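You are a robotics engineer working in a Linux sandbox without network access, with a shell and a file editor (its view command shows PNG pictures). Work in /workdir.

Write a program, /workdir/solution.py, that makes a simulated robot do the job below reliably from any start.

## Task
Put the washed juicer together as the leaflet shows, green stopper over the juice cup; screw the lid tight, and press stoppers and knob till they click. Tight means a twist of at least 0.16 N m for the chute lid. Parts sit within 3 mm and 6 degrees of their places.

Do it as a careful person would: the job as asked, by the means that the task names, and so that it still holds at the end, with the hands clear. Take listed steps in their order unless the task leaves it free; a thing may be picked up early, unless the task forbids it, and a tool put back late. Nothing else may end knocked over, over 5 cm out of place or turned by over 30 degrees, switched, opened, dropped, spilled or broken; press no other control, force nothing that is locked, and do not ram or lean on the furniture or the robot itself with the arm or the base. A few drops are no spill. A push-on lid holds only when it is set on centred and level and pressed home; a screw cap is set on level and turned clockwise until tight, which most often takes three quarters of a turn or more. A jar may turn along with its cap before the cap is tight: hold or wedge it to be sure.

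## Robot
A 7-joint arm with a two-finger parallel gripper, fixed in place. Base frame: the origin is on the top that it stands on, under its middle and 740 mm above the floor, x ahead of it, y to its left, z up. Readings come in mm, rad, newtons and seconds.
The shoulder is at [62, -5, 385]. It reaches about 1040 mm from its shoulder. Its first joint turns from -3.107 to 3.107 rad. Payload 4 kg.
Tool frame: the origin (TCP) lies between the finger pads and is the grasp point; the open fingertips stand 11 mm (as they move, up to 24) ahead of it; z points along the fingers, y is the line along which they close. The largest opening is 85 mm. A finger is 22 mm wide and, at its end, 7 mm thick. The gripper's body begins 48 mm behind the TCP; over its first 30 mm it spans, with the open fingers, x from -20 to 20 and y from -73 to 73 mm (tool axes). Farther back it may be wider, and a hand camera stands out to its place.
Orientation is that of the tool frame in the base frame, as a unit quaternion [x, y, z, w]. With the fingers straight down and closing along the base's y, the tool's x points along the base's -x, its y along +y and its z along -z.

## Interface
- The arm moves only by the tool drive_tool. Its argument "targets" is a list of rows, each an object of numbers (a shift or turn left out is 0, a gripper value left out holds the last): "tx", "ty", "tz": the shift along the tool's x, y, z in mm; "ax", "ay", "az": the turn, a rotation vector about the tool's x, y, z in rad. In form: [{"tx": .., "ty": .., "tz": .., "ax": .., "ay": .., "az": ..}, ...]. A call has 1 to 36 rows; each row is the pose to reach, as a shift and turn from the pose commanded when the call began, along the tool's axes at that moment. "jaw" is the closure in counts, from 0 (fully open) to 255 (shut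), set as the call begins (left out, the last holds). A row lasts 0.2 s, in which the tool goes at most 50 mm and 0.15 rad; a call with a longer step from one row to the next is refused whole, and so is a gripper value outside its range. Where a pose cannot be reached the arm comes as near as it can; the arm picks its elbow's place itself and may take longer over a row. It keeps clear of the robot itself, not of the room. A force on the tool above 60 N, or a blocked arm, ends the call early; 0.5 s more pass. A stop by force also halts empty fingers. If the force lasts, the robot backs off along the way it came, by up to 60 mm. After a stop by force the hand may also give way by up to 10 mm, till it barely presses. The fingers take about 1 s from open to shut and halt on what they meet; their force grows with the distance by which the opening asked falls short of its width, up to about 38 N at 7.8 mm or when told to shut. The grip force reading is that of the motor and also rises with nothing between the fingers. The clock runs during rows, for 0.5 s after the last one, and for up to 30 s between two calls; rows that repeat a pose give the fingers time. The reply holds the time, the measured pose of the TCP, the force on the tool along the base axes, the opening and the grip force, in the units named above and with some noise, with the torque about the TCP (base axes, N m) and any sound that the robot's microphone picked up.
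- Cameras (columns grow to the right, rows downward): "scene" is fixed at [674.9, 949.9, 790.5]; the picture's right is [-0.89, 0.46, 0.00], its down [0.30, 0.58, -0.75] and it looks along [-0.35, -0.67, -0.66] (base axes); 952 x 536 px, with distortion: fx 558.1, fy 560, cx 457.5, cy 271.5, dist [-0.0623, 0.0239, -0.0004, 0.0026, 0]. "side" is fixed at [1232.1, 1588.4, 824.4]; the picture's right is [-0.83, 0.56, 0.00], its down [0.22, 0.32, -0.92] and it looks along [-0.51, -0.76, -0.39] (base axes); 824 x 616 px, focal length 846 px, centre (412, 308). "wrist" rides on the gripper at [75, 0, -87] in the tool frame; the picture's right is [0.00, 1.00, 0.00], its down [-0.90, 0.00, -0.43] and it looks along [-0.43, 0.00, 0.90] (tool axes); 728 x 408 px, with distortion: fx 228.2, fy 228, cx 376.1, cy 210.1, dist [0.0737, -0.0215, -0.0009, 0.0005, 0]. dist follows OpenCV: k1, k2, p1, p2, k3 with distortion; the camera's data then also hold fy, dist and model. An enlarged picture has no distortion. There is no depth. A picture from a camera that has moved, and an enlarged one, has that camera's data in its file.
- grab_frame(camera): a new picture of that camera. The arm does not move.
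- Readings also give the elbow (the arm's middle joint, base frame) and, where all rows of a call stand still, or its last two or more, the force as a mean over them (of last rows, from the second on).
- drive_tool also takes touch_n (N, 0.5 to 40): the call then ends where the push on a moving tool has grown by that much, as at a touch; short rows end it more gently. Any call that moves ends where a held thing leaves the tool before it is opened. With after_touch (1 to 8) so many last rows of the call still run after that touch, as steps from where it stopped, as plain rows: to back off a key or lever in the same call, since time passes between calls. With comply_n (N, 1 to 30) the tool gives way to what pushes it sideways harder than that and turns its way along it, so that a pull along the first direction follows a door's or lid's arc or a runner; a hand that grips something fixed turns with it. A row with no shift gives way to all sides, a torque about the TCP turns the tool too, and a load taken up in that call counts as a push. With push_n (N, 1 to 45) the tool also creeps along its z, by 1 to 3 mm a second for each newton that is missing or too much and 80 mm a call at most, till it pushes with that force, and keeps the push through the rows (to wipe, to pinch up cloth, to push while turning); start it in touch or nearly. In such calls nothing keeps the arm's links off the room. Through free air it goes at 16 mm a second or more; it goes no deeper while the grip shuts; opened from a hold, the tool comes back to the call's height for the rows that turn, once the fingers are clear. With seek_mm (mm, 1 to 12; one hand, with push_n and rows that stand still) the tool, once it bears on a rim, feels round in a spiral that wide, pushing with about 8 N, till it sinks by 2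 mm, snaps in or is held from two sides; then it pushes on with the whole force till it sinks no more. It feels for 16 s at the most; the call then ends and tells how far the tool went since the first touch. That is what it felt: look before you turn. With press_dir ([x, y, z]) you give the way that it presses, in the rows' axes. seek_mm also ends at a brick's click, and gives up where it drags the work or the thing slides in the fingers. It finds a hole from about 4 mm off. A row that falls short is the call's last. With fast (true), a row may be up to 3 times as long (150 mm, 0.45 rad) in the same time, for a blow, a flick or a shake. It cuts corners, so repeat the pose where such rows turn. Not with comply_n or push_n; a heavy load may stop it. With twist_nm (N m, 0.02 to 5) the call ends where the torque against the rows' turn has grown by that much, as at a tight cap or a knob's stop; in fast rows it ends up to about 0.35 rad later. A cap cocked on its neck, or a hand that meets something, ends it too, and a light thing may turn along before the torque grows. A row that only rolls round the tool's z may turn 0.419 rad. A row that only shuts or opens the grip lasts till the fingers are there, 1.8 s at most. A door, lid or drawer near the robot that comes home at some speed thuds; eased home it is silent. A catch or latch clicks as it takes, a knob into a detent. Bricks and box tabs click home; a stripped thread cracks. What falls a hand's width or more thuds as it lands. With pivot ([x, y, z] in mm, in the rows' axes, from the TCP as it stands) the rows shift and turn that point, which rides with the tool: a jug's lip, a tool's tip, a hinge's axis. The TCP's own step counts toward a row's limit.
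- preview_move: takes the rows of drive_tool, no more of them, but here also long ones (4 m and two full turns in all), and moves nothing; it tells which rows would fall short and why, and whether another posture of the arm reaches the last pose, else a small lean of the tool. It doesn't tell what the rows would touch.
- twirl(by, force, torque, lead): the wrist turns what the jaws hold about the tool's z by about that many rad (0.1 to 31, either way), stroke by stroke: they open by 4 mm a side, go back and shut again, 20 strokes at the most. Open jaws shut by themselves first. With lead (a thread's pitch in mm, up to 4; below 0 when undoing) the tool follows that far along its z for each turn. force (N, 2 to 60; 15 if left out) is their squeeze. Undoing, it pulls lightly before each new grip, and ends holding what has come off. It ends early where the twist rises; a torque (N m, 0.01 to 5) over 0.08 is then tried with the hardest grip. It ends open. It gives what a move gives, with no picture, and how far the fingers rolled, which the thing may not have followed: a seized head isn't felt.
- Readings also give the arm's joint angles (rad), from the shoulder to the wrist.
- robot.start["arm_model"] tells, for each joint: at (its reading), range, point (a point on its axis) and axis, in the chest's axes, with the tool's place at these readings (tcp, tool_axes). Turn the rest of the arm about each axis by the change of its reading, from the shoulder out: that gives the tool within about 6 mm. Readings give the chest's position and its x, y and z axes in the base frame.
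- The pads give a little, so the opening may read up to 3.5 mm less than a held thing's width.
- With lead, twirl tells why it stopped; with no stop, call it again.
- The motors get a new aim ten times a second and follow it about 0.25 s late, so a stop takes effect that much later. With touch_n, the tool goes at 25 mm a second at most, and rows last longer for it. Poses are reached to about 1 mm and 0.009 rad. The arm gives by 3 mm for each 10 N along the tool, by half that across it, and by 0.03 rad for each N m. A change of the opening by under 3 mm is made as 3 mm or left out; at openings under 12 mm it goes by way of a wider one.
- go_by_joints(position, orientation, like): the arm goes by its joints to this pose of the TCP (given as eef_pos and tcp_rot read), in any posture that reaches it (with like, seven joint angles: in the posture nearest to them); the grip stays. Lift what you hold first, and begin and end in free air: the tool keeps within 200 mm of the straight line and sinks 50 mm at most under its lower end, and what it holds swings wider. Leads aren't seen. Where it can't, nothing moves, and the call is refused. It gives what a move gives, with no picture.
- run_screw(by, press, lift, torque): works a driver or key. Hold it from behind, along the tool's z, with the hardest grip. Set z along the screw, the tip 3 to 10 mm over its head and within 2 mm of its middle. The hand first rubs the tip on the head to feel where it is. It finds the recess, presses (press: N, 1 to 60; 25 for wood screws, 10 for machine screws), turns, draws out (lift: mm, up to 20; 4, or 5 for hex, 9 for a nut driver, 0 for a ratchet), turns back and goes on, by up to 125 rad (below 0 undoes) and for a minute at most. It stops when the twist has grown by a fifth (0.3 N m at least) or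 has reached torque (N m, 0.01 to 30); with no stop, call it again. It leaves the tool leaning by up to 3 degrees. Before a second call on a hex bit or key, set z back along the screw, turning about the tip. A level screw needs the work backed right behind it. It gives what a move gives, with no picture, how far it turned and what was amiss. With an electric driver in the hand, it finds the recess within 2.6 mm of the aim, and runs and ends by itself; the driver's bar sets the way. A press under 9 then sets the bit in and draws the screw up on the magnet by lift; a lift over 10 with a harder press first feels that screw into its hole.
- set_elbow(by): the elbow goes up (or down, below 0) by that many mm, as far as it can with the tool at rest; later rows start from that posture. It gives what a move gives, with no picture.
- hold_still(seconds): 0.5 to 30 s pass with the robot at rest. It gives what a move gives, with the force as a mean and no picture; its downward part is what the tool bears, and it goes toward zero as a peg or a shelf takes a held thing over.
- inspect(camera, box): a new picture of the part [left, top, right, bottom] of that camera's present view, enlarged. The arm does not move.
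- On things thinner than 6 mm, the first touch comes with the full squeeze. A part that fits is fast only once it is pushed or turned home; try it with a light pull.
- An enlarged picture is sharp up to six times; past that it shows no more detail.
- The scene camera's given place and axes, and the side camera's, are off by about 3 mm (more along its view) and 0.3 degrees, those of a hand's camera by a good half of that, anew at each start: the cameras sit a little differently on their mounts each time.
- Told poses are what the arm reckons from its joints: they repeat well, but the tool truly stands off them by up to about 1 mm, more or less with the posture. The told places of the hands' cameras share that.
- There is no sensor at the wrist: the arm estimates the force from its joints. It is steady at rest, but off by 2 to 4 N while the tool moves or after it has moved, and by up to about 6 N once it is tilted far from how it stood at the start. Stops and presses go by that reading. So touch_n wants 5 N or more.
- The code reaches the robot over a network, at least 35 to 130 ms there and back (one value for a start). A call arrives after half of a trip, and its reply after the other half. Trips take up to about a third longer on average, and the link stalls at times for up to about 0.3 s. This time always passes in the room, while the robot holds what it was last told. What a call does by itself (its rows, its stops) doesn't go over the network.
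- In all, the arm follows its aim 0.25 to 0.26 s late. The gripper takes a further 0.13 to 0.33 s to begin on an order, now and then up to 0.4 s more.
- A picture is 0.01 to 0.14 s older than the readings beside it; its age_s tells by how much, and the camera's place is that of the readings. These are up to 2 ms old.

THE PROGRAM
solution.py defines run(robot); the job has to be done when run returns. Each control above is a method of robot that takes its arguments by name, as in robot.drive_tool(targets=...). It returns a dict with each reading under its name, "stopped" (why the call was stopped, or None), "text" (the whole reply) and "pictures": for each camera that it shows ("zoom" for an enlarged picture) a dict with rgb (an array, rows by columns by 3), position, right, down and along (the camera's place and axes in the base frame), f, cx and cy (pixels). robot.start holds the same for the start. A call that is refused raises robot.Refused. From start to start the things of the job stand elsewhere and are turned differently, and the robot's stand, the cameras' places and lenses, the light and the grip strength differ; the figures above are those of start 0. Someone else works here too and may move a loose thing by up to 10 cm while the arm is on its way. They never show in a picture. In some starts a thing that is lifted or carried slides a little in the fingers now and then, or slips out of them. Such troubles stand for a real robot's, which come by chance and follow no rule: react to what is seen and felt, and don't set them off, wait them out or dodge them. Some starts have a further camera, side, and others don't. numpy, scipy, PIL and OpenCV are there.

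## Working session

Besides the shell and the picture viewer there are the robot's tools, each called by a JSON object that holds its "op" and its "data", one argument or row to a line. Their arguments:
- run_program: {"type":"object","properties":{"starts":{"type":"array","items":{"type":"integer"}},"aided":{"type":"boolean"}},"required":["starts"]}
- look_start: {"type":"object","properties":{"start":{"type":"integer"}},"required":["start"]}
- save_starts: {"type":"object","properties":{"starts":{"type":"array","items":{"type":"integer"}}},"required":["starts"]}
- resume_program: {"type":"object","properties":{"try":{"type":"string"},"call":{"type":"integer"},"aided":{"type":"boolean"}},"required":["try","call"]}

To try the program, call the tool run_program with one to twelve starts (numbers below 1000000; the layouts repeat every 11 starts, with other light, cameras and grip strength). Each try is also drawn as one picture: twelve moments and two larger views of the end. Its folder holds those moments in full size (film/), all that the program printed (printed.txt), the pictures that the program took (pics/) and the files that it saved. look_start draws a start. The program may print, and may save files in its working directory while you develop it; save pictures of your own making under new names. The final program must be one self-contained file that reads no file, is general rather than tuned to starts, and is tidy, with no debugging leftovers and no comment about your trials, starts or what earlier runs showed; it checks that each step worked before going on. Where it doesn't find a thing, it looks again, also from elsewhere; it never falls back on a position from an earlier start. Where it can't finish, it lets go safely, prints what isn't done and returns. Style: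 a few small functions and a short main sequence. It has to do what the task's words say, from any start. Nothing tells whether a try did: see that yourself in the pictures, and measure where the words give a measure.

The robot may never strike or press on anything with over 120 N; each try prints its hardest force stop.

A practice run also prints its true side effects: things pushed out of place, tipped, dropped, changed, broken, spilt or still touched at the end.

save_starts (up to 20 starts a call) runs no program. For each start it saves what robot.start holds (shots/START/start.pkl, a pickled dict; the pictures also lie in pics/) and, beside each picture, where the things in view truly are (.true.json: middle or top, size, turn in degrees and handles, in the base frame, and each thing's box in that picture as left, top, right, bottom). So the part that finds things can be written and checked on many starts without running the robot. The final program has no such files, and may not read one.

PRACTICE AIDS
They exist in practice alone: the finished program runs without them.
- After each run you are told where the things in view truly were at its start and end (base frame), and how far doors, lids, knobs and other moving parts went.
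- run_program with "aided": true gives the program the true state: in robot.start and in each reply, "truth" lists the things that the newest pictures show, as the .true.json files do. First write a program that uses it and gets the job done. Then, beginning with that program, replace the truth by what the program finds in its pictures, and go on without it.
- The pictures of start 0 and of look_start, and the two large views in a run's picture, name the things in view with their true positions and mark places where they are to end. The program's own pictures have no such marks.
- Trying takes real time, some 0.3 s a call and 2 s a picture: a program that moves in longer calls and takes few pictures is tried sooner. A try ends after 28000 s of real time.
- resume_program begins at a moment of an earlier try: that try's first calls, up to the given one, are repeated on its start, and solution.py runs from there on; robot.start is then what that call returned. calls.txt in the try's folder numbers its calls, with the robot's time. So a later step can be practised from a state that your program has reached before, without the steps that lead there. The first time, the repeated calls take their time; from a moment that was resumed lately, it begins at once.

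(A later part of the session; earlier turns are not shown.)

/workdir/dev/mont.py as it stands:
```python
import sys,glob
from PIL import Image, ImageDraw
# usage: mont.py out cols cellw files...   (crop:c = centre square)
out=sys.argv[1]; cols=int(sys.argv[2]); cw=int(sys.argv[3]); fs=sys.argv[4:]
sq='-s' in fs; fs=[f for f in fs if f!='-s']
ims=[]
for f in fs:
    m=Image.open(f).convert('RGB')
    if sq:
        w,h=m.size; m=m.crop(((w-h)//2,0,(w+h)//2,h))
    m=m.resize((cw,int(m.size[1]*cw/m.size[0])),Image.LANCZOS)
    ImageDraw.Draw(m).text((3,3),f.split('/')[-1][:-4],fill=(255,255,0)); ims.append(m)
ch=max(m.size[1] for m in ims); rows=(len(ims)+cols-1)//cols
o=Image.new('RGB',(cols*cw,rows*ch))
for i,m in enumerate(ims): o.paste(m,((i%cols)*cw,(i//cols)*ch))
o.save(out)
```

{"op": "run_program", "data": {
  "starts": [11,12,13,14,15,16,17,18,19,20,21],
  "aided": true
}}

```text
start 11: the program ran to its end; ended at 32 s after 28 calls; force stops 0; side effects: none; picture: runs/007_start11/film.png
truly, at the start (base frame, mm): clear juice cup middle [421.0, 72.0, 55.0], turned -2.0 degrees; black pulp cup middle [520.0, -215.0, 55.0], turned 103.0 degrees; green froth sieve middle [525.0, 506.0, 27.0], turned 40.0 degrees; juicer drum middle [198.0, -204.0, 40.0], turned -97.0 degrees; orange shaft seal middle [491.0, 4.0, 22.0], turned -166.0 degrees; grey wiper frame middle [412.0, -236.0, 45.0], turned 8.0 degrees; mesh strainer middle [452.0, -70.0, 52.0], turned 101.0 degrees; brown auger middle [523.0, 290.0, 48.0], turned -133.0 degrees; red hopper middle [218.0, 476.0, 32.0], turned -143.0 degrees; black pusher middle [391.0, 594.0, 19.0], turned -161.0 degrees; mesh brush middle [442.0, 492.0, 61.0], turned 90.0 degrees; green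 juice stopper middle [378.0, -128.0, 21.0], turned 99.0 degrees; yellow pulp stopper middle [425.0, 136.0, 21.0], turned -162.0 degrees; chute lid middle [237.0, 327.0, 68.0], turned 90.0 degrees; speed knob middle [552.0, -45.0, 13.0], turned 96.0 degrees; juicer motor base middle [302.0, 97.0, 88.0], turned 90.0 degrees
truly, at the end (base frame, mm): clear juice cup middle [421.0, 72.0, 55.0], turned -2.0 degrees; black pulp cup middle [520.0, -215.0, 55.0], turned 103.0 degrees; green froth sieve middle [525.0, 506.0, 27.0], turned 40.0 degrees; juicer drum middle [198.0, -204.0, 40.0], turned -97.0 degrees; orange shaft seal middle [491.0, 4.0, 22.0], turned -166.0 degrees; grey wiper frame middle [412.0, -236.0, 45.0], turned 8.0 degrees; mesh strainer middle [452.0, -70.0, 52.0], turned 101.0 degrees; brown auger middle [523.0, 290.0, 48.0], turned -133.0 degrees; red hopper middle [218.0, 476.0, 32.0], turned -143.0 degrees; black pusher middle [391.0, 594.0, 19.0], turned -161.0 degrees; mesh brush middle [442.0, 492.0, 61.0], turned 90.0 degrees; green juice stopper middle [378.0, -128.0, 21.0], turned 99.0 degrees; yellow pulp stopper middle [425.0, 136.0, 21.0], turned -162.0 degrees; chute lid middle [237.0, 327.0, 68.0], turned 90.0 degrees; speed knob middle [552.0, -45.0, 13.0], turned 96.0 degrees; juicer motor base middle [302.0, 97.0, 88.0], turned 90.0 degrees

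start 12: the program ran to its end; ended at 35 s after 28 calls; force stops 0; side effects: none; picture: runs/007_start12/film.png
truly, at the start (base frame, mm): clear juice cup middle [553.0, -313.0, 55.0], turned -45.0 degrees; black pulp cup middle [-226.0, -491.0, 29.0], turned -81.0 degrees; green froth sieve middle [758.0, -403.0, 23.0], turned -84.0 degrees; juicer drum middle [69.0, -238.0, 40.0], turned -83.0 degrees; orange shaft seal middle [339.0, -363.0, 22.0], turned 92.0 degrees; grey wiper frame middle [-96.0, -335.0, 45.0], turned 164.0 degrees; mesh strainer middle [4.0, -472.0, 52.0], turned -89.0 degrees; brown auger middle [448.0, -429.0, 48.0], turned 30.0 degrees; red hopper middle [710.0, -157.0, 32.0], turned -86.0 degrees; black pusher middle [538.0, -435.0, 59.0], turned -176.0 degrees; mesh brush middle [692.0, -392.0, 61.0], turned 0.0 degrees; green juice stopper middle [284.0, -452.0, 21.0], turned 152.0 degrees; yellow pulp stopper middle [165.0, -450.0, 21.0], turned 19.0 degrees; chute lid middle [536.0, -135.0, 68.0], turned -113.0 degrees; speed knob middle [89.0, -386.0, 22.0], turned -46.0 degrees; juicer motor base middle [297.0, -252.0, 88.0], turned 0.0 degrees
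truly, at the end (base frame, mm): clear juice cup middle [553.0, -313.0, 55.0], turned -45.0 degrees; black pulp cup middle [-226.0, -491.0, 29.0], turned -81.0 degrees; green froth sieve middle [758.0, -403.0, 23.0], turned -84.0 degrees; juicer drum middle [69.0, -238.0, 40.0], turned -83.0 degrees; orange shaft seal middle [339.0, -363.0, 22.0], turned 92.0 degrees; grey wiper frame middle [-96.0, -335.0, 45.0], turned 164.0 degrees; mesh strainer middle [4.0, -472.0, 52.0], turned -89.0 degrees; brown auger middle [448.0, -429.0, 48.0], turned 30.0 degrees; red hopper middle [710.0, -157.0, 32.0], turned -86.0 degrees; black pusher middle [538.0, -435.0, 59.0], turned -176.0 degrees; mesh brush middle [692.0, -392.0, 61.0], turned 0.0 degrees; green juice stopper middle [284.0, -452.0, 21.0], turned 152.0 degrees; yellow pulp stopper middle [165.0, -450.0, 21.0], turned 19.0 degrees; chute lid middle [536.0, -135.0, 68.0], turned -113.0 degrees; speed knob middle [89.0, -386.0, 22.0], turned -46.0 degrees; juicer motor base middle [297.0, -252.0, 88.0], turned 0.0 degrees

start 13: the program crashed; ended at 19 s after 20 calls; force stops 0; side effects: none; picture: runs/007_start13/film.png
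truly, at the start (base frame, mm): clear juice cup middle [518.0, 507.0, 55.0], turned -142.0 degrees; black pulp cup middle [430.0, -280.0, 55.0], turned -74.0 degrees; green froth sieve middle [366.0, 617.0, 21.0], turned -113.0 degrees; juicer drum middle [198.0, -188.0, 40.0], turned 100.0 degrees; orange shaft seal middle [482.0, 231.0, 22.0], turned -128.0 degrees; grey wiper frame middle [365.0, -142.0, 45.0], turned -178.0 degrees; mesh strainer middle [519.0, -82.0, 52.0], turned 36.0 degrees; brown auger middle [463.0, 351.0, 48.0], turned 5.0 degrees; red hopper middle [189.0, 514.0, 32.0], turned 84.0 degrees; black pusher middle [401.0, 499.0, 59.0], turned 92.0 degrees; mesh brush middle [442.0, 542.0, 61.0], turned 90.0 degrees; green juice stopper middle [335.0, -227.0, 21.0], turned 37.0 degrees; yellow pulp stopper middle [452.0, 184.0, 21.0], turned -177.0 degrees; chute lid middle [237.0, 377.0, 68.0], turned 90.0 degrees; speed knob middle [513.0, 43.0, 22.0], turned -56.0 degrees; leaflet middle [-41.0, 462.0, 133.0], turned 87.0 degrees
truly, at the end (base frame, mm): clear juice cup middle [518.0, 507.0, 55.0], turned -142.0 degrees; black pulp cup middle [430.0, -280.0, 55.0], turned -74.0 degrees; green froth sieve middle [366.0, 617.0, 21.0], turned -113.0 degrees; juicer drum middle [198.0, -188.0, 40.0], turned 100.0 degrees; orange shaft seal middle [482.0, 231.0, 22.0], turned -128.0 degrees; grey wiper frame middle [365.0, -142.0, 45.0], turned -178.0 degrees; mesh strainer middle [519.0, -82.0, 52.0], turned 36.0 degrees; brown auger middle [463.0, 351.0, 48.0], turned 5.0 degrees; red hopper middle [189.0, 514.0, 32.0], turned 84.0 degrees; black pusher middle [401.0, 499.0, 59.0], turned 92.0 degrees; mesh brush middle [442.0, 542.0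, 61.0], turned 90.0 degrees; green juice stopper middle [335.0, -227.0, 21.0], turned 37.0 degrees; yellow pulp stopper middle [452.0, 184.0, 21.0], turned -177.0 degrees; chute lid middle [237.0, 377.0, 68.0], turned 90.0 degrees; speed knob middle [513.0, 43.0, 22.0], turned -56.0 degrees
Traceback (most recent call last):
  File "solution.py", line 585, in run
    b=[t for t in robot.start['truth'] if 'base' in t['name']][0]
      ~~~~~~~~~~~~~~~~~~~~~~~~~~~~~~~~~~~~~~~~~~~~~~~~~~~~~~~~^^^
IndexError: list index out of range

start 14: the program crashed; ended at 20 s after 20 calls; force stops 0; side effects: none; picture: runs/007_start14/film.png
truly, at the start (base frame, mm): clear juice cup middle [481.0, 438.0, 55.0], turned 176.0 degrees; black pulp cup middle [528.0, -193.0, 55.0], turned -46.0 degrees; green froth sieve middle [512.0, 715.0, 21.0], turned -102.0 degrees; juicer drum middle [292.0, -53.0, 40.0], turned 90.0 degrees; orange shaft seal middle [480.0, 250.0, 22.0], turned -15.0 degrees; grey wiper frame middle [427.0, -53.0, 45.0], turned 90.0 degrees; mesh strainer middle [542.0, -32.0, 52.0], turned -2.0 degrees; brown auger middle [504.0, 565.0, 48.0], turned -76.0 degrees; red hopper middle [287.0, 622.0, 32.0], turned 90.0 degrees; black pusher middle [396.0, 633.0, 59.0], turned 4.0 degrees; mesh brush middle [492.0, 642.0, 61.0], turned 90.0 degrees; green juice stopper middle [590.0, 54.0, 13.0], turned 4.0 degrees; yellow pulp stopper middle [482.0, 371.0, 21.0], turned -165.0 degrees; chute lid middle [257.0, 497.0, 68.0], turned 7.0 degrees; speed knob middle [448.0, 43.0, 22.0], turned 173.0 degrees; leaflet middle [70.0, 454.0, 133.0], turned 89.0 degrees
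truly, at the end (base frame, mm): clear juice cup middle [481.0, 438.0, 55.0], turned 176.0 degrees; black pulp cup middle [528.0, -193.0, 55.0], turned -46.0 degrees; green froth sieve middle [512.0, 715.0, 21.0], turned -102.0 degrees; juicer drum middle [292.0, -53.0, 40.0], turned 90.0 degrees; orange shaft seal middle [480.0, 250.0, 22.0], turned -15.0 degrees; grey wiper frame middle [427.0, -53.0, 45.0], turned 90.0 degrees; mesh strainer middle [542.0, -32.0, 52.0], turned -2.0 degrees; brown auger middle [504.0, 565.0, 48.0], turned -76.0 degrees; red hopper middle [287.0, 622.0, 32.0], turned 90.0 degrees; black pusher middle [396.0, 633.0, 59.0], turned 4.0 degrees; mesh brush middle [492.0, 642.0, 61.0], turned 90.0 degrees; green juice stopper middle [590.0, 54.0, 13.0], turned 4.0 degrees; yellow pulp stopper middle [482.0, 371.0, 21.0], turned -165.0 degrees; chute lid middle [257.0, 497.0, 68.0], turned 7.0 degrees; speed knob middle [448.0, 43.0, 22.0], turned 173.0 degrees
Traceback (most recent call last):
  File "solution.py", line 585, in run
    b=[t for t in robot.start['truth'] if 'base' in t['name']][0]
      ~~~~~~~~~~~~~~~~~~~~~~~~~~~~~~~~~~~~~~~~~~~~~~~~~~~~~~~~^^^
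IndexError: list index out of range

start 15: the program ran to its end; ended at 32 s after 28 calls; force stops 0; side effects: none; picture: runs/007_start15/film.png
truly, at the start (base frame, mm): clear juice cup middle [575.0, 73.0, 55.0], turned 66.0 degrees; black pulp cup middle [219.0, -510.0, 55.0], turned -56.0 degrees; green froth sieve middle [727.0, 224.0, 25.0], turned 56.0 degrees; juicer drum middle [57.0, -272.0, 40.0], turned -133.0 degrees; orange shaft seal middle [656.0, -118.0, 11.0], turned 45.0 degrees; grey wiper frame middle [100.0, -417.0, 45.0], turned -130.0 degrees; mesh strainer middle [225.0, -358.0, 52.0], turned 62.0 degrees; brown auger middle [598.0, -47.0, 48.0], turned 148.0 degrees; red hopper middle [602.0, 240.0, 32.0], turned 132.0 degrees; black pusher middle [655.0, 8.0, 59.0], turned -154.0 degrees; mesh brush middle [731.0, 106.0, 61.0], turned 45.0 degrees; green juice stopper middle [312.0, -377.0, 21.0], turned 175.0 degrees; yellow pulp stopper middle [354.0, -253.0, 21.0], turned -110.0 degrees; chute lid middle [477.0, 158.0, 68.0], turned 133.0 degrees; speed knob middle [503.0, -225.0, 22.0], turned 11.0 degrees; juicer motor base middle [353.0, -74.0, 88.0], turned 45.0 degrees
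truly, at the end (base frame, mm): clear juice cup middle [575.0, 73.0, 55.0], turned 66.0 degrees; black pulp cup middle [219.0, -510.0, 55.0], turned -56.0 degrees; green froth sieve middle [727.0, 224.0, 25.0], turned 56.0 degrees; juicer drum middle [57.0, -272.0, 40.0], turned -133.0 degrees; orange shaft seal middle [656.0, -118.0, 11.0], turned 45.0 degrees; grey wiper frame middle [100.0, -417.0, 45.0], turned -130.0 degrees; mesh strainer middle [225.0, -358.0, 52.0], turned 62.0 degrees; brown auger middle [598.0, -47.0, 48.0], turned 148.0 degrees; red hopper middle [602.0, 240.0, 32.0], turned 132.0 degrees; black pusher middle [655.0, 8.0, 59.0], turned -154.0 degrees; mesh brush middle [731.0, 106.0, 61.0], turned 45.0 degrees; green juice stopper middle [312.0, -377.0, 21.0], turned 175.0 degrees; yellow pulp stopper middle [354.0, -253.0, 21.0], turned -110.0 degrees; chute lid middle [477.0, 158.0, 68.0], turned 133.0 degrees; speed knob middle [503.0, -225.0, 22.0], turned 11.0 degrees; juicer motor base middle [353.0, -74.0, 88.0], turned 45.0 degrees

start 16: the program ran to its end; ended at 28 s after 28 calls; force stops 0; side effects: none; picture: runs/007_start16/film.png
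truly, at the start (base frame, mm): clear juice cup middle [556.0, 463.0, 55.0], turned 54.0 degrees; black pulp cup middle [396.0, -100.0, 55.0], turned -104.0 degrees; green froth sieve middle [434.0, 519.0, 27.0], turned -165.0 degrees; juicer drum middle [276.0, -167.0, 40.0], turned 99.0 degrees; orange shaft seal middle [462.0, 313.0, 22.0], turned 159.0 degrees; grey wiper frame middle [422.0, -241.0, 45.0], turned -87.0 degrees; mesh strainer middle [546.0, 146.0, 52.0], turned -170.0 degrees; brown auger middle [575.0, 338.0, 48.0], turned 43.0 degrees; red hopper middle [287.0, 522.0, 32.0], turned 90.0 degrees; black pusher middle [469.0, 645.0, 19.0], turned 24.0 degrees; mesh brush middle [492.0, 542.0, 61.0], turned 90.0 degrees; green juice stopper middle [549.0, -162.0, 21.0], turned 139.0 degrees; yellow pulp stopper middle [483.0, 218.0, 21.0], turned -142.0 degrees; chute lid middle [287.0, 377.0, 68.0], turned 90.0 degrees; speed knob middle [475.0, -147.0, 22.0], turned -135.0 degrees; juicer motor base middle [352.0, 147.0, 88.0], turned 90.0 degrees
truly, at the end (base frame, mm): clear juice cup middle [556.0, 463.0, 55.0], turned 54.0 degrees; black pulp cup middle [396.0, -100.0, 55.0], turned -104.0 degrees; green froth sieve middle [434.0, 519.0, 27.0], turned -165.0 degrees; juicer drum middle [276.0, -167.0, 40.0], turned 99.0 degrees; orange shaft seal middle [462.0, 313.0, 22.0], turned 159.0 degrees; grey wiper frame middle [422.0, -241.0, 45.0], turned -87.0 degrees; mesh strainer middle [546.0, 146.0, 52.0], turned -170.0 degrees; brown auger middle [575.0, 338.0, 48.0], turned 43.0 degrees; red hopper middle [287.0, 522.0, 32.0], turned 90.0 degrees; black pusher middle [469.0, 645.0, 19.0], turned 24.0 degrees; mesh brush middle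 [492.0, 542.0, 61.0], turned 90.0 degrees; green juice stopper middle [549.0, -162.0, 21.0], turned 139.0 degrees; yellow pulp stopper middle [483.0, 218.0, 21.0], turned -142.0 degrees; chute lid middle [287.0, 377.0, 68.0], turned 90.0 degrees; speed knob middle [475.0, -147.0, 22.0], turned -135.0 degrees; juicer motor base middle [352.0, 147.0, 88.0], turned 90.0 degrees

start 17: the program crashed; ended at 22 s after 20 calls; force stops 0; side effects: none; picture: runs/007_start17/film.png
truly, at the start (base frame, mm): clear juice cup middle [894.0, 73.0, 55.0], turned 11.0 degrees; black pulp cup middle [104.0, -499.0, 29.0], turned 121.0 degrees; green froth sieve middle [818.0, 189.0, 22.0], turned -124.0 degrees; juicer drum middle [112.0, -249.0, 40.0], turned -111.0 degrees; orange shaft seal middle [670.0, -107.0, 22.0], turned -100.0 degrees; grey wiper frame middle [303.0, -271.0, 45.0], turned -46.0 degrees; mesh strainer middle [211.0, -374.0, 52.0], turned 52.0 degrees; brown auger middle [517.0, -176.0, 48.0], turned 156.0 degrees; red hopper middle [632.0, 277.0, 32.0], turned 95.0 degrees; black pusher middle [711.0, -47.0, 59.0], turned 55.0 degrees; mesh brush middle [802.0, 106.0, 61.0], turned 45.0 degrees; green juice stopper middle [581.0, -82.0, 21.0], turned 159.0 degrees; yellow pulp stopper middle [640.0, -128.0, 21.0], turned 103.0 degrees; chute lid middle [540.0, 134.0, 68.0], turned 45.0 degrees; speed knob middle [630.0, 47.0, 22.0], turned 142.0 degrees; leaflet middle [364.0, 304.0, 133.0], turned 53.0 degrees
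truly, at the end (base frame, mm): clear juice cup middle [894.0, 73.0, 55.0], turned 11.0 degrees; black pulp cup middle [104.0, -499.0, 29.0], turned 121.0 degrees; green froth sieve middle [818.0, 189.0, 22.0], turned -124.0 degrees; juicer drum middle [112.0, -249.0, 40.0], turned -111.0 degrees; orange shaft seal middle [670.0, -107.0, 22.0], turned -100.0 degrees; grey wiper frame middle [303.0, -271.0, 45.0], turned -46.0 degrees; mesh strainer middle [211.0, -374.0, 52.0], turned 52.0 degrees; brown auger middle [517.0, -176.0, 48.0], turned 156.0 degrees; red hopper middle [632.0, 277.0, 32.0], turned 95.0 degrees; black pusher middle [711.0, -47.0, 59.0], turned 55.0 degrees; mesh brush middle [802.0, 106.0, 61.0], turned 45.0 degrees; green juice stopper middle [581.0, -82.0, 21.0], turned 159.0 degrees; yellow pulp stopper middle [640.0, -128.0, 21.0], turned 103.0 degrees; chute lid middle [540.0, 134.0, 68.0], turned 45.0 degrees; speed knob middle [630.0, 47.0, 22.0], turned 142.0 degrees
Traceback (most recent call last):
  File "solution.py", line 585, in run
    b=[t for t in robot.start['truth'] if 'base' in t['name']][0]
      ~~~~~~~~~~~~~~~~~~~~~~~~~~~~~~~~~~~~~~~~~~~~~~~~~~~~~~~~^^^
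IndexError: list index out of range

start 18: the program ran to its end; ended at 29 s after 28 calls; force stops 0; side effects: none; picture: runs/007_start18/film.png
truly, at the start (base frame, mm): clear juice cup middle [651.0, 78.0, 55.0], turned 113.0 degrees; black pulp cup middle [294.0, -513.0, 55.0], turned 112.0 degrees; green froth sieve middle [742.0, 154.0, 27.0], turned 177.0 degrees; juicer drum middle [180.0, -202.0, 40.0], turned 44.0 degrees; orange shaft seal middle [657.0, -190.0, 11.0], turned 46.0 degrees; grey wiper frame middle [302.0, -265.0, 45.0], turned -50.0 degrees; mesh strainer middle [327.0, -405.0, 52.0], turned -47.0 degrees; brown auger middle [688.0, -46.0, 48.0], turned -127.0 degrees; red hopper middle [626.0, 261.0, 32.0], turned 83.0 degrees; black pusher middle [776.0, 11.0, 59.0], turned 179.0 degrees; mesh brush middle [802.0, 106.0, 61.0], turned 45.0 degrees; green juice stopper middle [183.0, -423.0, 21.0], turned 131.0 degrees; yellow pulp stopper middle [467.0, -200.0, 21.0], turned 132.0 degrees; chute lid middle [540.0, 134.0, 68.0], turned 45.0 degrees; speed knob middle [539.0, -302.0, 15.0], turned 87.0 degrees; juicer motor base middle [424.0, -74.0, 88.0], turned 45.0 degrees
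truly, at the end (base frame, mm): clear juice cup middle [651.0, 78.0, 55.0], turned 113.0 degrees; black pulp cup middle [294.0, -513.0, 55.0], turned 112.0 degrees; green froth sieve middle [742.0, 154.0, 27.0], turned 177.0 degrees; juicer drum middle [180.0, -202.0, 40.0], turned 44.0 degrees; orange shaft seal middle [657.0, -190.0, 11.0], turned 46.0 degrees; grey wiper frame middle [302.0, -265.0, 45.0], turned -50.0 degrees; mesh strainer middle [327.0, -405.0, 52.0], turned -47.0 degrees; brown auger middle [688.0, -46.0, 48.0], turned -127.0 degrees; red hopper middle [626.0, 261.0, 32.0], turned 83.0 degrees; black pusher middle [776.0, 11.0, 59.0], turned 179.0 degrees; mesh brush middle [802.0, 106.0, 61.0], turned 45.0 degrees; green juice stopper middle [183.0, -423.0, 21.0], turned 131.0 degrees; yellow pulp stopper middle [467.0, -200.0, 21.0], turned 132.0 degrees; chute lid middle [540.0, 134.0, 68.0], turned 45.0 degrees; speed knob middle [539.0, -302.0, 15.0], turned 87.0 degrees; juicer motor base middle [424.0, -74.0, 88.0], turned 45.0 degrees

start 19: the program ran to its end; ended at 29 s after 28 calls; force stops 0; side effects: none; picture: runs/007_start19/film.png
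truly, at the start (base frame, mm): clear juice cup middle [615.0, 216.0, 55.0], turned -8.0 degrees; black pulp cup middle [578.0, -326.0, 29.0], turned 3.0 degrees; green froth sieve middle [588.0, 426.0, 27.0], turned -88.0 degrees; juicer drum middle [381.0, -204.0, 40.0], turned -168.0 degrees; orange shaft seal middle [570.0, 353.0, 22.0], turned -153.0 degrees; grey wiper frame middle [513.0, -51.0, 45.0], turned -175.0 degrees; mesh strainer middle [640.0, -84.0, 52.0], turned 53.0 degrees; brown auger middle [674.0, 328.0, 48.0], turned -82.0 degrees; red hopper middle [387.0, 572.0, 32.0], turned 90.0 degrees; black pusher middle [511.0, 451.0, 59.0], turned -29.0 degrees; mesh brush middle [592.0, 592.0, 61.0], turned 90.0 degrees; green juice stopper middle [680.0, 83.0, 21.0], turned 91.0 degrees; yellow pulp stopper middle [550.0, 510.0, 21.0], turned -121.0 degrees; chute lid middle [387.0, 427.0, 68.0], turned 90.0 degrees; speed knob middle [696.0, 24.0, 10.0], turned -10.0 degrees; juicer motor base middle [452.0, 197.0, 88.0], turned 90.0 degrees
truly, at the end (base frame, mm): clear juice cup middle [615.0, 216.0, 55.0], turned -8.0 degrees; black pulp cup middle [578.0, -326.0, 29.0], turned 3.0 degrees; green froth sieve middle [588.0, 426.0, 27.0], turned -88.0 degrees; juicer drum middle [381.0, -204.0, 40.0], turned -168.0 degrees; orange shaft seal middle [570.0, 353.0, 22.0], turned -153.0 degrees; grey wiper frame middle [513.0, -51.0, 45.0], turned -175.0 degrees; mesh strainer middle [640.0, -84.0, 52.0], turned 53.0 degrees; brown auger middle [674.0, 328.0, 48.0], turned -82.0 degrees; red hopper middle [387.0, 572.0, 32.0], turned 90.0 degrees; black pusher middle [511.0, 451.0, 59.0], turned -29.0 degrees; mesh brush middle [592.0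, 592.0, 61.0], turned 90.0 degrees; green juice stopper middle [680.0, 83.0, 21.0], turned 91.0 degrees; yellow pulp stopper middle [550.0, 510.0, 21.0], turned -121.0 degrees; chute lid middle [387.0, 427.0, 68.0], turned 90.0 degrees; speed knob middle [696.0, 24.0, 10.0], turned -10.0 degrees; juicer motor base middle [452.0, 197.0, 88.0], turned 90.0 degrees

start 20: the program crashed; ended at 18 s after 20 calls; force stops 0; side effects: none; picture: runs/007_start20/film.png
truly, at the start (base frame, mm): clear juice cup middle [569.0, 305.0, 55.0], turned 179.0 degrees; black pulp cup middle [408.0, -236.0, 55.0], turned -51.0 degrees; green froth sieve middle [400.0, 598.0, 27.0], turned 146.0 degrees; juicer drum middle [268.0, -138.0, 40.0], turned -90.0 degrees; orange shaft seal middle [561.0, 116.0, 22.0], turned 82.0 degrees; grey wiper frame middle [552.0, 18.0, 45.0], turned 134.0 degrees; mesh strainer middle [569.0, -275.0, 47.0], turned 26.0 degrees; brown auger middle [575.0, 635.0, 48.0], turned 159.0 degrees; red hopper middle [254.0, 580.0, 32.0], turned 58.0 degrees; black pusher middle [548.0, 476.0, 59.0], turned -35.0 degrees; mesh brush middle [492.0, 592.0, 61.0], turned 90.0 degrees; green juice stopper middle [533.0, -184.0, 21.0], turned -161.0 degrees; yellow pulp stopper middle [569.0, 365.0, 21.0], turned -110.0 degrees; chute lid middle [287.0, 427.0, 68.0], turned 90.0 degrees; speed knob middle [393.0, 491.0, 22.0], turned 134.0 degrees
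truly, at the end (base frame, mm): clear juice cup middle [569.0, 305.0, 55.0], turned 179.0 degrees; black pulp cup middle [408.0, -236.0, 55.0], turned -51.0 degrees; green froth sieve middle [400.0, 598.0, 27.0], turned 146.0 degrees; juicer drum middle [268.0, -138.0, 40.0], turned -90.0 degrees; orange shaft seal middle [561.0, 116.0, 22.0], turned 82.0 degrees; grey wiper frame middle [552.0, 18.0, 45.0], turned 134.0 degrees; mesh strainer middle [569.0, -275.0, 47.0], turned 26.0 degrees; brown auger middle [575.0, 635.0, 48.0], turned 159.0 degrees; red hopper middle [254.0, 580.0, 32.0], turned 58.0 degrees; black pusher middle [548.0, 476.0, 59.0], turned -35.0 degrees; mesh brush middle [492.0, 592.0, 61.0], turned 90.0 degrees; green juice stopper middle [533.0, -184.0, 21.0], turned -161.0 degrees; yellow pulp stopper middle [569.0, 365.0, 21.0], turned -110.0 degrees; chute lid middle [287.0, 427.0, 68.0], turned 90.0 degrees; speed knob middle [393.0, 491.0, 22.0], turned 134.0 degrees
Traceback (most recent call last):
  File "solution.py", line 585, in run
    b=[t for t in robot.start['truth'] if 'base' in t['name']][0]
      ~~~~~~~~~~~~~~~~~~~~~~~~~~~~~~~~~~~~~~~~~~~~~~~~~~~~~~~~^^^
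IndexError: list index out of range

start 21: the program ran to its end; ended at 31 s after 28 calls; force stops 0; side effects: none; picture: runs/007_start21/film.png
truly, at the start (base frame, mm): clear juice cup middle [583.0, -154.0, 55.0], turned -44.0 degrees; black pulp cup middle [443.0, -292.0, 55.0], turned 124.0 degrees; green froth sieve middle [696.0, 177.0, 27.0], turned 96.0 degrees; juicer drum middle [98.0, -244.0, 40.0], turned 45.0 degrees; orange shaft seal middle [396.0, -382.0, 11.0], turned -135.0 degrees; grey wiper frame middle [125.0, -408.0, 45.0], turned -123.0 degrees; mesh strainer middle [256.0, -471.0, 52.0], turned 40.0 degrees; brown auger middle [601.0, -7.0, 48.0], turned -156.0 degrees; red hopper middle [566.0, 279.0, 32.0], turned 179.0 degrees; black pusher middle [862.0, 119.0, 19.0], turned -48.0 degrees; mesh brush middle [731.0, 106.0, 61.0], turned 45.0 degrees; green juice stopper middle [300.0, -343.0, 21.0], turned 57.0 degrees; yellow pulp stopper middle [697.0, -4.0, 21.0], turned 167.0 degrees; chute lid middle [503.0, 84.0, 68.0], turned 134.0 degrees; speed knob middle [491.0, -245.0, 22.0], turned -88.0 degrees; juicer motor base middle [353.0, -74.0, 88.0], turned 45.0 degrees
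truly, at the end (base frame, mm): clear juice cup middle [583.0, -154.0, 55.0], turned -44.0 degrees; black pulp cup middle [443.0, -292.0, 55.0], turned 124.0 degrees; green froth sieve middle [696.0, 177.0, 27.0], turned 96.0 degrees; juicer drum middle [98.0, -244.0, 40.0], turned 45.0 degrees; orange shaft seal middle [396.0, -382.0, 11.0], turned -135.0 degrees; grey wiper frame middle [125.0, -408.0, 45.0], turned -123.0 degrees; mesh strainer middle [256.0, -471.0, 52.0], turned 40.0 degrees; brown auger middle [601.0, -7.0, 48.0], turned -156.0 degrees; red hopper middle [566.0, 279.0, 32.0], turned 179.0 degrees; black pusher middle [862.0, 119.0, 19.0], turned -48.0 degrees; mesh brush middle [731.0, 106.0, 61.0], turned 45.0 degrees; green juice stopper middle [300.0, -343.0, 21.0], turned 57.0 degrees; yellow pulp stopper middle [697.0, -4.0, 21.0], turned 167.0 degrees; chute lid middle [503.0, 84.0, 68.0], turned 134.0 degrees; speed knob middle [491.0, -245.0, 22.0], turned -88.0 degrees; juicer motor base middle [353.0, -74.0, 88.0], turned 45.0 degrees
```

```bash
cd /workdir; ls runs/007_start11 runs/007_start11/pics runs/007_start13/pics; cat runs/007_start11/log.txt | cut -c1-220; cat runs/007_start13/pics/002_zoom.json
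```

```text
runs/007_start11:
calls.txt
film
film.png
log.txt
pics
printed.txt
solution.py
survey.pkl

runs/007_start11/pics:
000_scene.json
000_scene.png
000_side.json
000_side.png
000_wrist.json
000_wrist.png
002_zoom.json
002_zoom.png
004_zoom.json
004_zoom.png
007_zoom.json
007_zoom.png
009_zoom.json
009_zoom.png
011_zoom.json
011_zoom.png
014_zoom.json
014_zoom.png
016_zoom.json
016_zoom.png
018_zoom.json
018_zoom.png
021_zoom.json
021_zoom.png
023_zoom.json
023_zoom.png
026_zoom.json
026_zoom.png
028_zoom.json
028_zoom.png
030_zoom.json
030_zoom.png
033_zoom.json
033_zoom.png

runs/007_start13/pics:
000_scene.json
000_scene.png
000_side.json
000_side.png
000_wrist.json
000_wrist.png
002_zoom.json
002_zoom.png
004_zoom.json
004_zoom.png
007_zoom.json
007_zoom.png
009_zoom.json
009_zoom.png
011_zoom.json
011_zoom.png
014_zoom.json
014_zoom.png
016_zoom.json
016_zoom.png
018_zoom.json
018_zoom.png
020_zoom.json
020_zoom.png
023_zoom.json
023_zoom.png
[[  0.  -1.   0. 354.]
 [  1.   0.   0. 106.]] [446. 178.]
#1 drive targets=8 fast=True t 2.8 | p [429.1, 512.1, 394.8] | F [1.6, -2.5, -0.4] | T [0.38, 0.14, -0.19] | w 85.1 | gf 0.1 | q [0.831, 0.707, 0.134, 0.934, -0.454, 1.415, 0.866] |
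plan [ 0.77  0.71 -0.    0.93 -0.36  1.39  0.82] miss 1.0
#2 inspe box=[251, 87, 511, 233] 
#3 drive targets=4 fast=True t 4.5 | p [288.9, 438.6, 399.6] | F [2.9, -1.4, -0.8] | T [0.35, 0.24, 0.1] | w 85.1 | gf 0.1 | q [1.307, 0.25, 0.222, 1.642, 0.012, 0.955, 0.494] |
plan [ 1.14  0.25 -0.    1.63  0.1   0.96  0.41] miss 1.1
#4 inspe box=[234, 88, 495, 235] 
#5 drive targets=4 fast=True t 6.1 | p [438.8, 329.0, 400.6] | F [0.9, 0.3, 0.2] | T [-0.11, 0.1, -0.12] | w 85.1 | gf 0.1 | q [0.668, 0.494, 0.241, 1.278, -0.417, 1.468, 1.159] |
plan [ 0.53  0.49 -0.    1.27 -0.31  1.44  1.07] miss 1.0
#6 inspe box=[254, 90, 512, 234] 
#7 drive targets=4 fast=True t 7.8 | p [288.3, 219.2, 399.6] | F [0.4, 0.4, -2.3] | T [0.19, -0.1, 0.02] | w 85.1 | gf 0.0 | q [0.873, -0.182, 0.131, 2.091, -0.023, 0.923, 0.866] |
plan [ 0.71 -0.17  0.    2.08 -0.06  0.93  0.91] miss 1.4
#8 inspe box=[233, 89, 494, 235] 
#9 drive targets=4 fast=True t 9.6 | p [439.2, 107.6, 400.2] | F [-1.2, -0.3, -0.5] | T [0.06, -0.18, -0.3] | w 85.1 | gf 0.0 | q [0.438, 0.354, 0.506, 1.525, -0.386, 1.531, 1.665] |
plan [ 0.08  0.33 -0.    1.52 -0.25  1.47  1.51] miss 1.7
#10 inspe box=[254, 87, 513, 232] 
#11 drive targets=4 fast=True t 11.2 | p [288.1, -1.1, 400.3] | F [2.5, -0.5, -0.1] | T [0.06, 0.22, 0.06] | w 85.1 | gf 0.1 | q [0.208, -0.337, 0.428, 2.171, -0.155, 1.133, 1.861] |
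plan [-0.41 -0.28  0.    2.15 -0.32  1.19  2.11] miss 2.0
#12 inspe box=[233, 90, 493, 236] 
#13 drive targets=4 fast=True t 12.9 | p [439.1, -112.4, 399.1] | F [0.6, -0.6, -3.2] | T [0.15, 0.2, -0.13] | w 85.1 | gf 0.1 | q [-0.035, 0.452, 0.569, 1.401, -0.314, 1.662, 2.161] |
plan [-0.4   0.42 -0.    1.39 -0.14  1.6   1.96] miss 2.2
#14 inspe box=[255, 88, 515, 233] 
#15 drive targets=2 fast=True t 14.8 | p [364.8, -221.0, 407.7] | F [0.4, -0.8, -0.2] | T [0.14, -0.11, -0.06] | w 85.1 | gf 0.2 | q [-0.328, 0.309, 0.604, 1.559, -0.314, 1.524, 2.539] |
plan [-0.77  0.29 -0.    1.54 -0.17  1.48  2.37] miss 1.6
#16 inspe box=[241, 88, 504, 236] 
#17 drive targets=2 fast=True t 16.2 | p [428.7, -294.8, 405.5] | F [1.3, -0.6, -1.8] | T [0.15, 0.23, -0.11] | w 85.1 | gf 0.1 | q [-0.361, 0.606, 0.627, 1.122, -0.291, 1.723, 2.471] |
plan [-0.67  0.57 -0.    1.1  -0.    1.69  2.22] miss 1.2
#18 inspe box=[251, 90, 510, 235] 
#19 drive targets=14 fast=True t 20.5 | p [288.8, -337.1, 400.0] | F [-0.5, 0.4, -0.5] | T [0.01, 0.03, -0.07] | w 85.1 | gf 0.1 | q [0.305, 0.431, 1.799, 1.909, -0.651, 1.134, 0.093] |
plan [-1.    0.05 -0.    1.88 -0.05  0.91 -0.57] miss 0.8
#20 inspe box=[257, 88, 518, 235] 
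#21 drive targets=14 fast=True t 24.1 | p [303.1, 136.7, 311.6] | F [-0.1, 0.4, -1.9] | T [-0.11, 0.11, -0.04] | w 85.1 | gf 0.0 | q [1.426, 0.152, 0.878, 2.098, 0.031, 1.031, 1.005] |
plan [ 0.66  0.12 -0.    2.08  0.15  1.05  0.83] miss 1.7
#22 inspe box=[218, 46, 532, 222] 
#23 drive targets=8 fast=True t 26.7 | p [295.2, 97.2, 315.3] | F [0.1, 1.2, -2.8] | T [-0.11, 0.04, -0.18] | w 85.1 | gf 0.0 | q [1.332, -0.084, 0.89, 2.236, 0.094, 0.929, -0.504] |
plan [ 0.41 -0.03  0.    2.21  0.02  0.93 -0.42] miss 1.1
#24 inspe box=[288, 114, 468, 214] 
#25 drive targets=8 fast=True t 29.0 | p [302.0, 56.0, 312.6] | F [0.5, 0.8, -0.1] | T [-0.08, 0.12, -0.07] | w 85.1 | gf 0.0 | q [0.965, -0.077, 0.908, 2.257, -0.127, 0.925, -1.559] |
plan [ 0.02 -0.02  0.    2.24 -0.21  0.93 -1.47] miss 1.7
#26 inspe box=[225, 45, 536, 219] 
#27 drive targets=8 fast=True t 31.4 | p [342.1, 98.3, 311.9] | F [1.2, -0.1, -1.3] | T [0.01, 0.23, -0.16] | w 85.1 | gf 0.0 | q [0.476, 0.208, 0.229, 1.972, -0.096, 1.126, -0.192] |
plan [ 0.28  0.21 -0.    1.97 -0.05  1.12 -0.26] miss 2.2
#28 inspe box=[278, 107, 477, 218] 
{"position": [451.0, 598.1, 500.0], "right": [0.9846, 0.0102, -0.1742], "down": [0.0291, -0.994, 0.1061], "along": [-0.1721, -0.1095, -0.979], "f": 649.1, "cx": 347.1, "cy": 340.7, "age_s": 0.038}
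```

```bash
cd /workdir
python3 dev/mont.py pics/m.png 3 600 runs/007_start13/pics/*_zoom.png; python3 dev/mont.py pics/m2.png 3 600 runs/007_start19/pics/*_zoom.png
```

```text
(no output)
```

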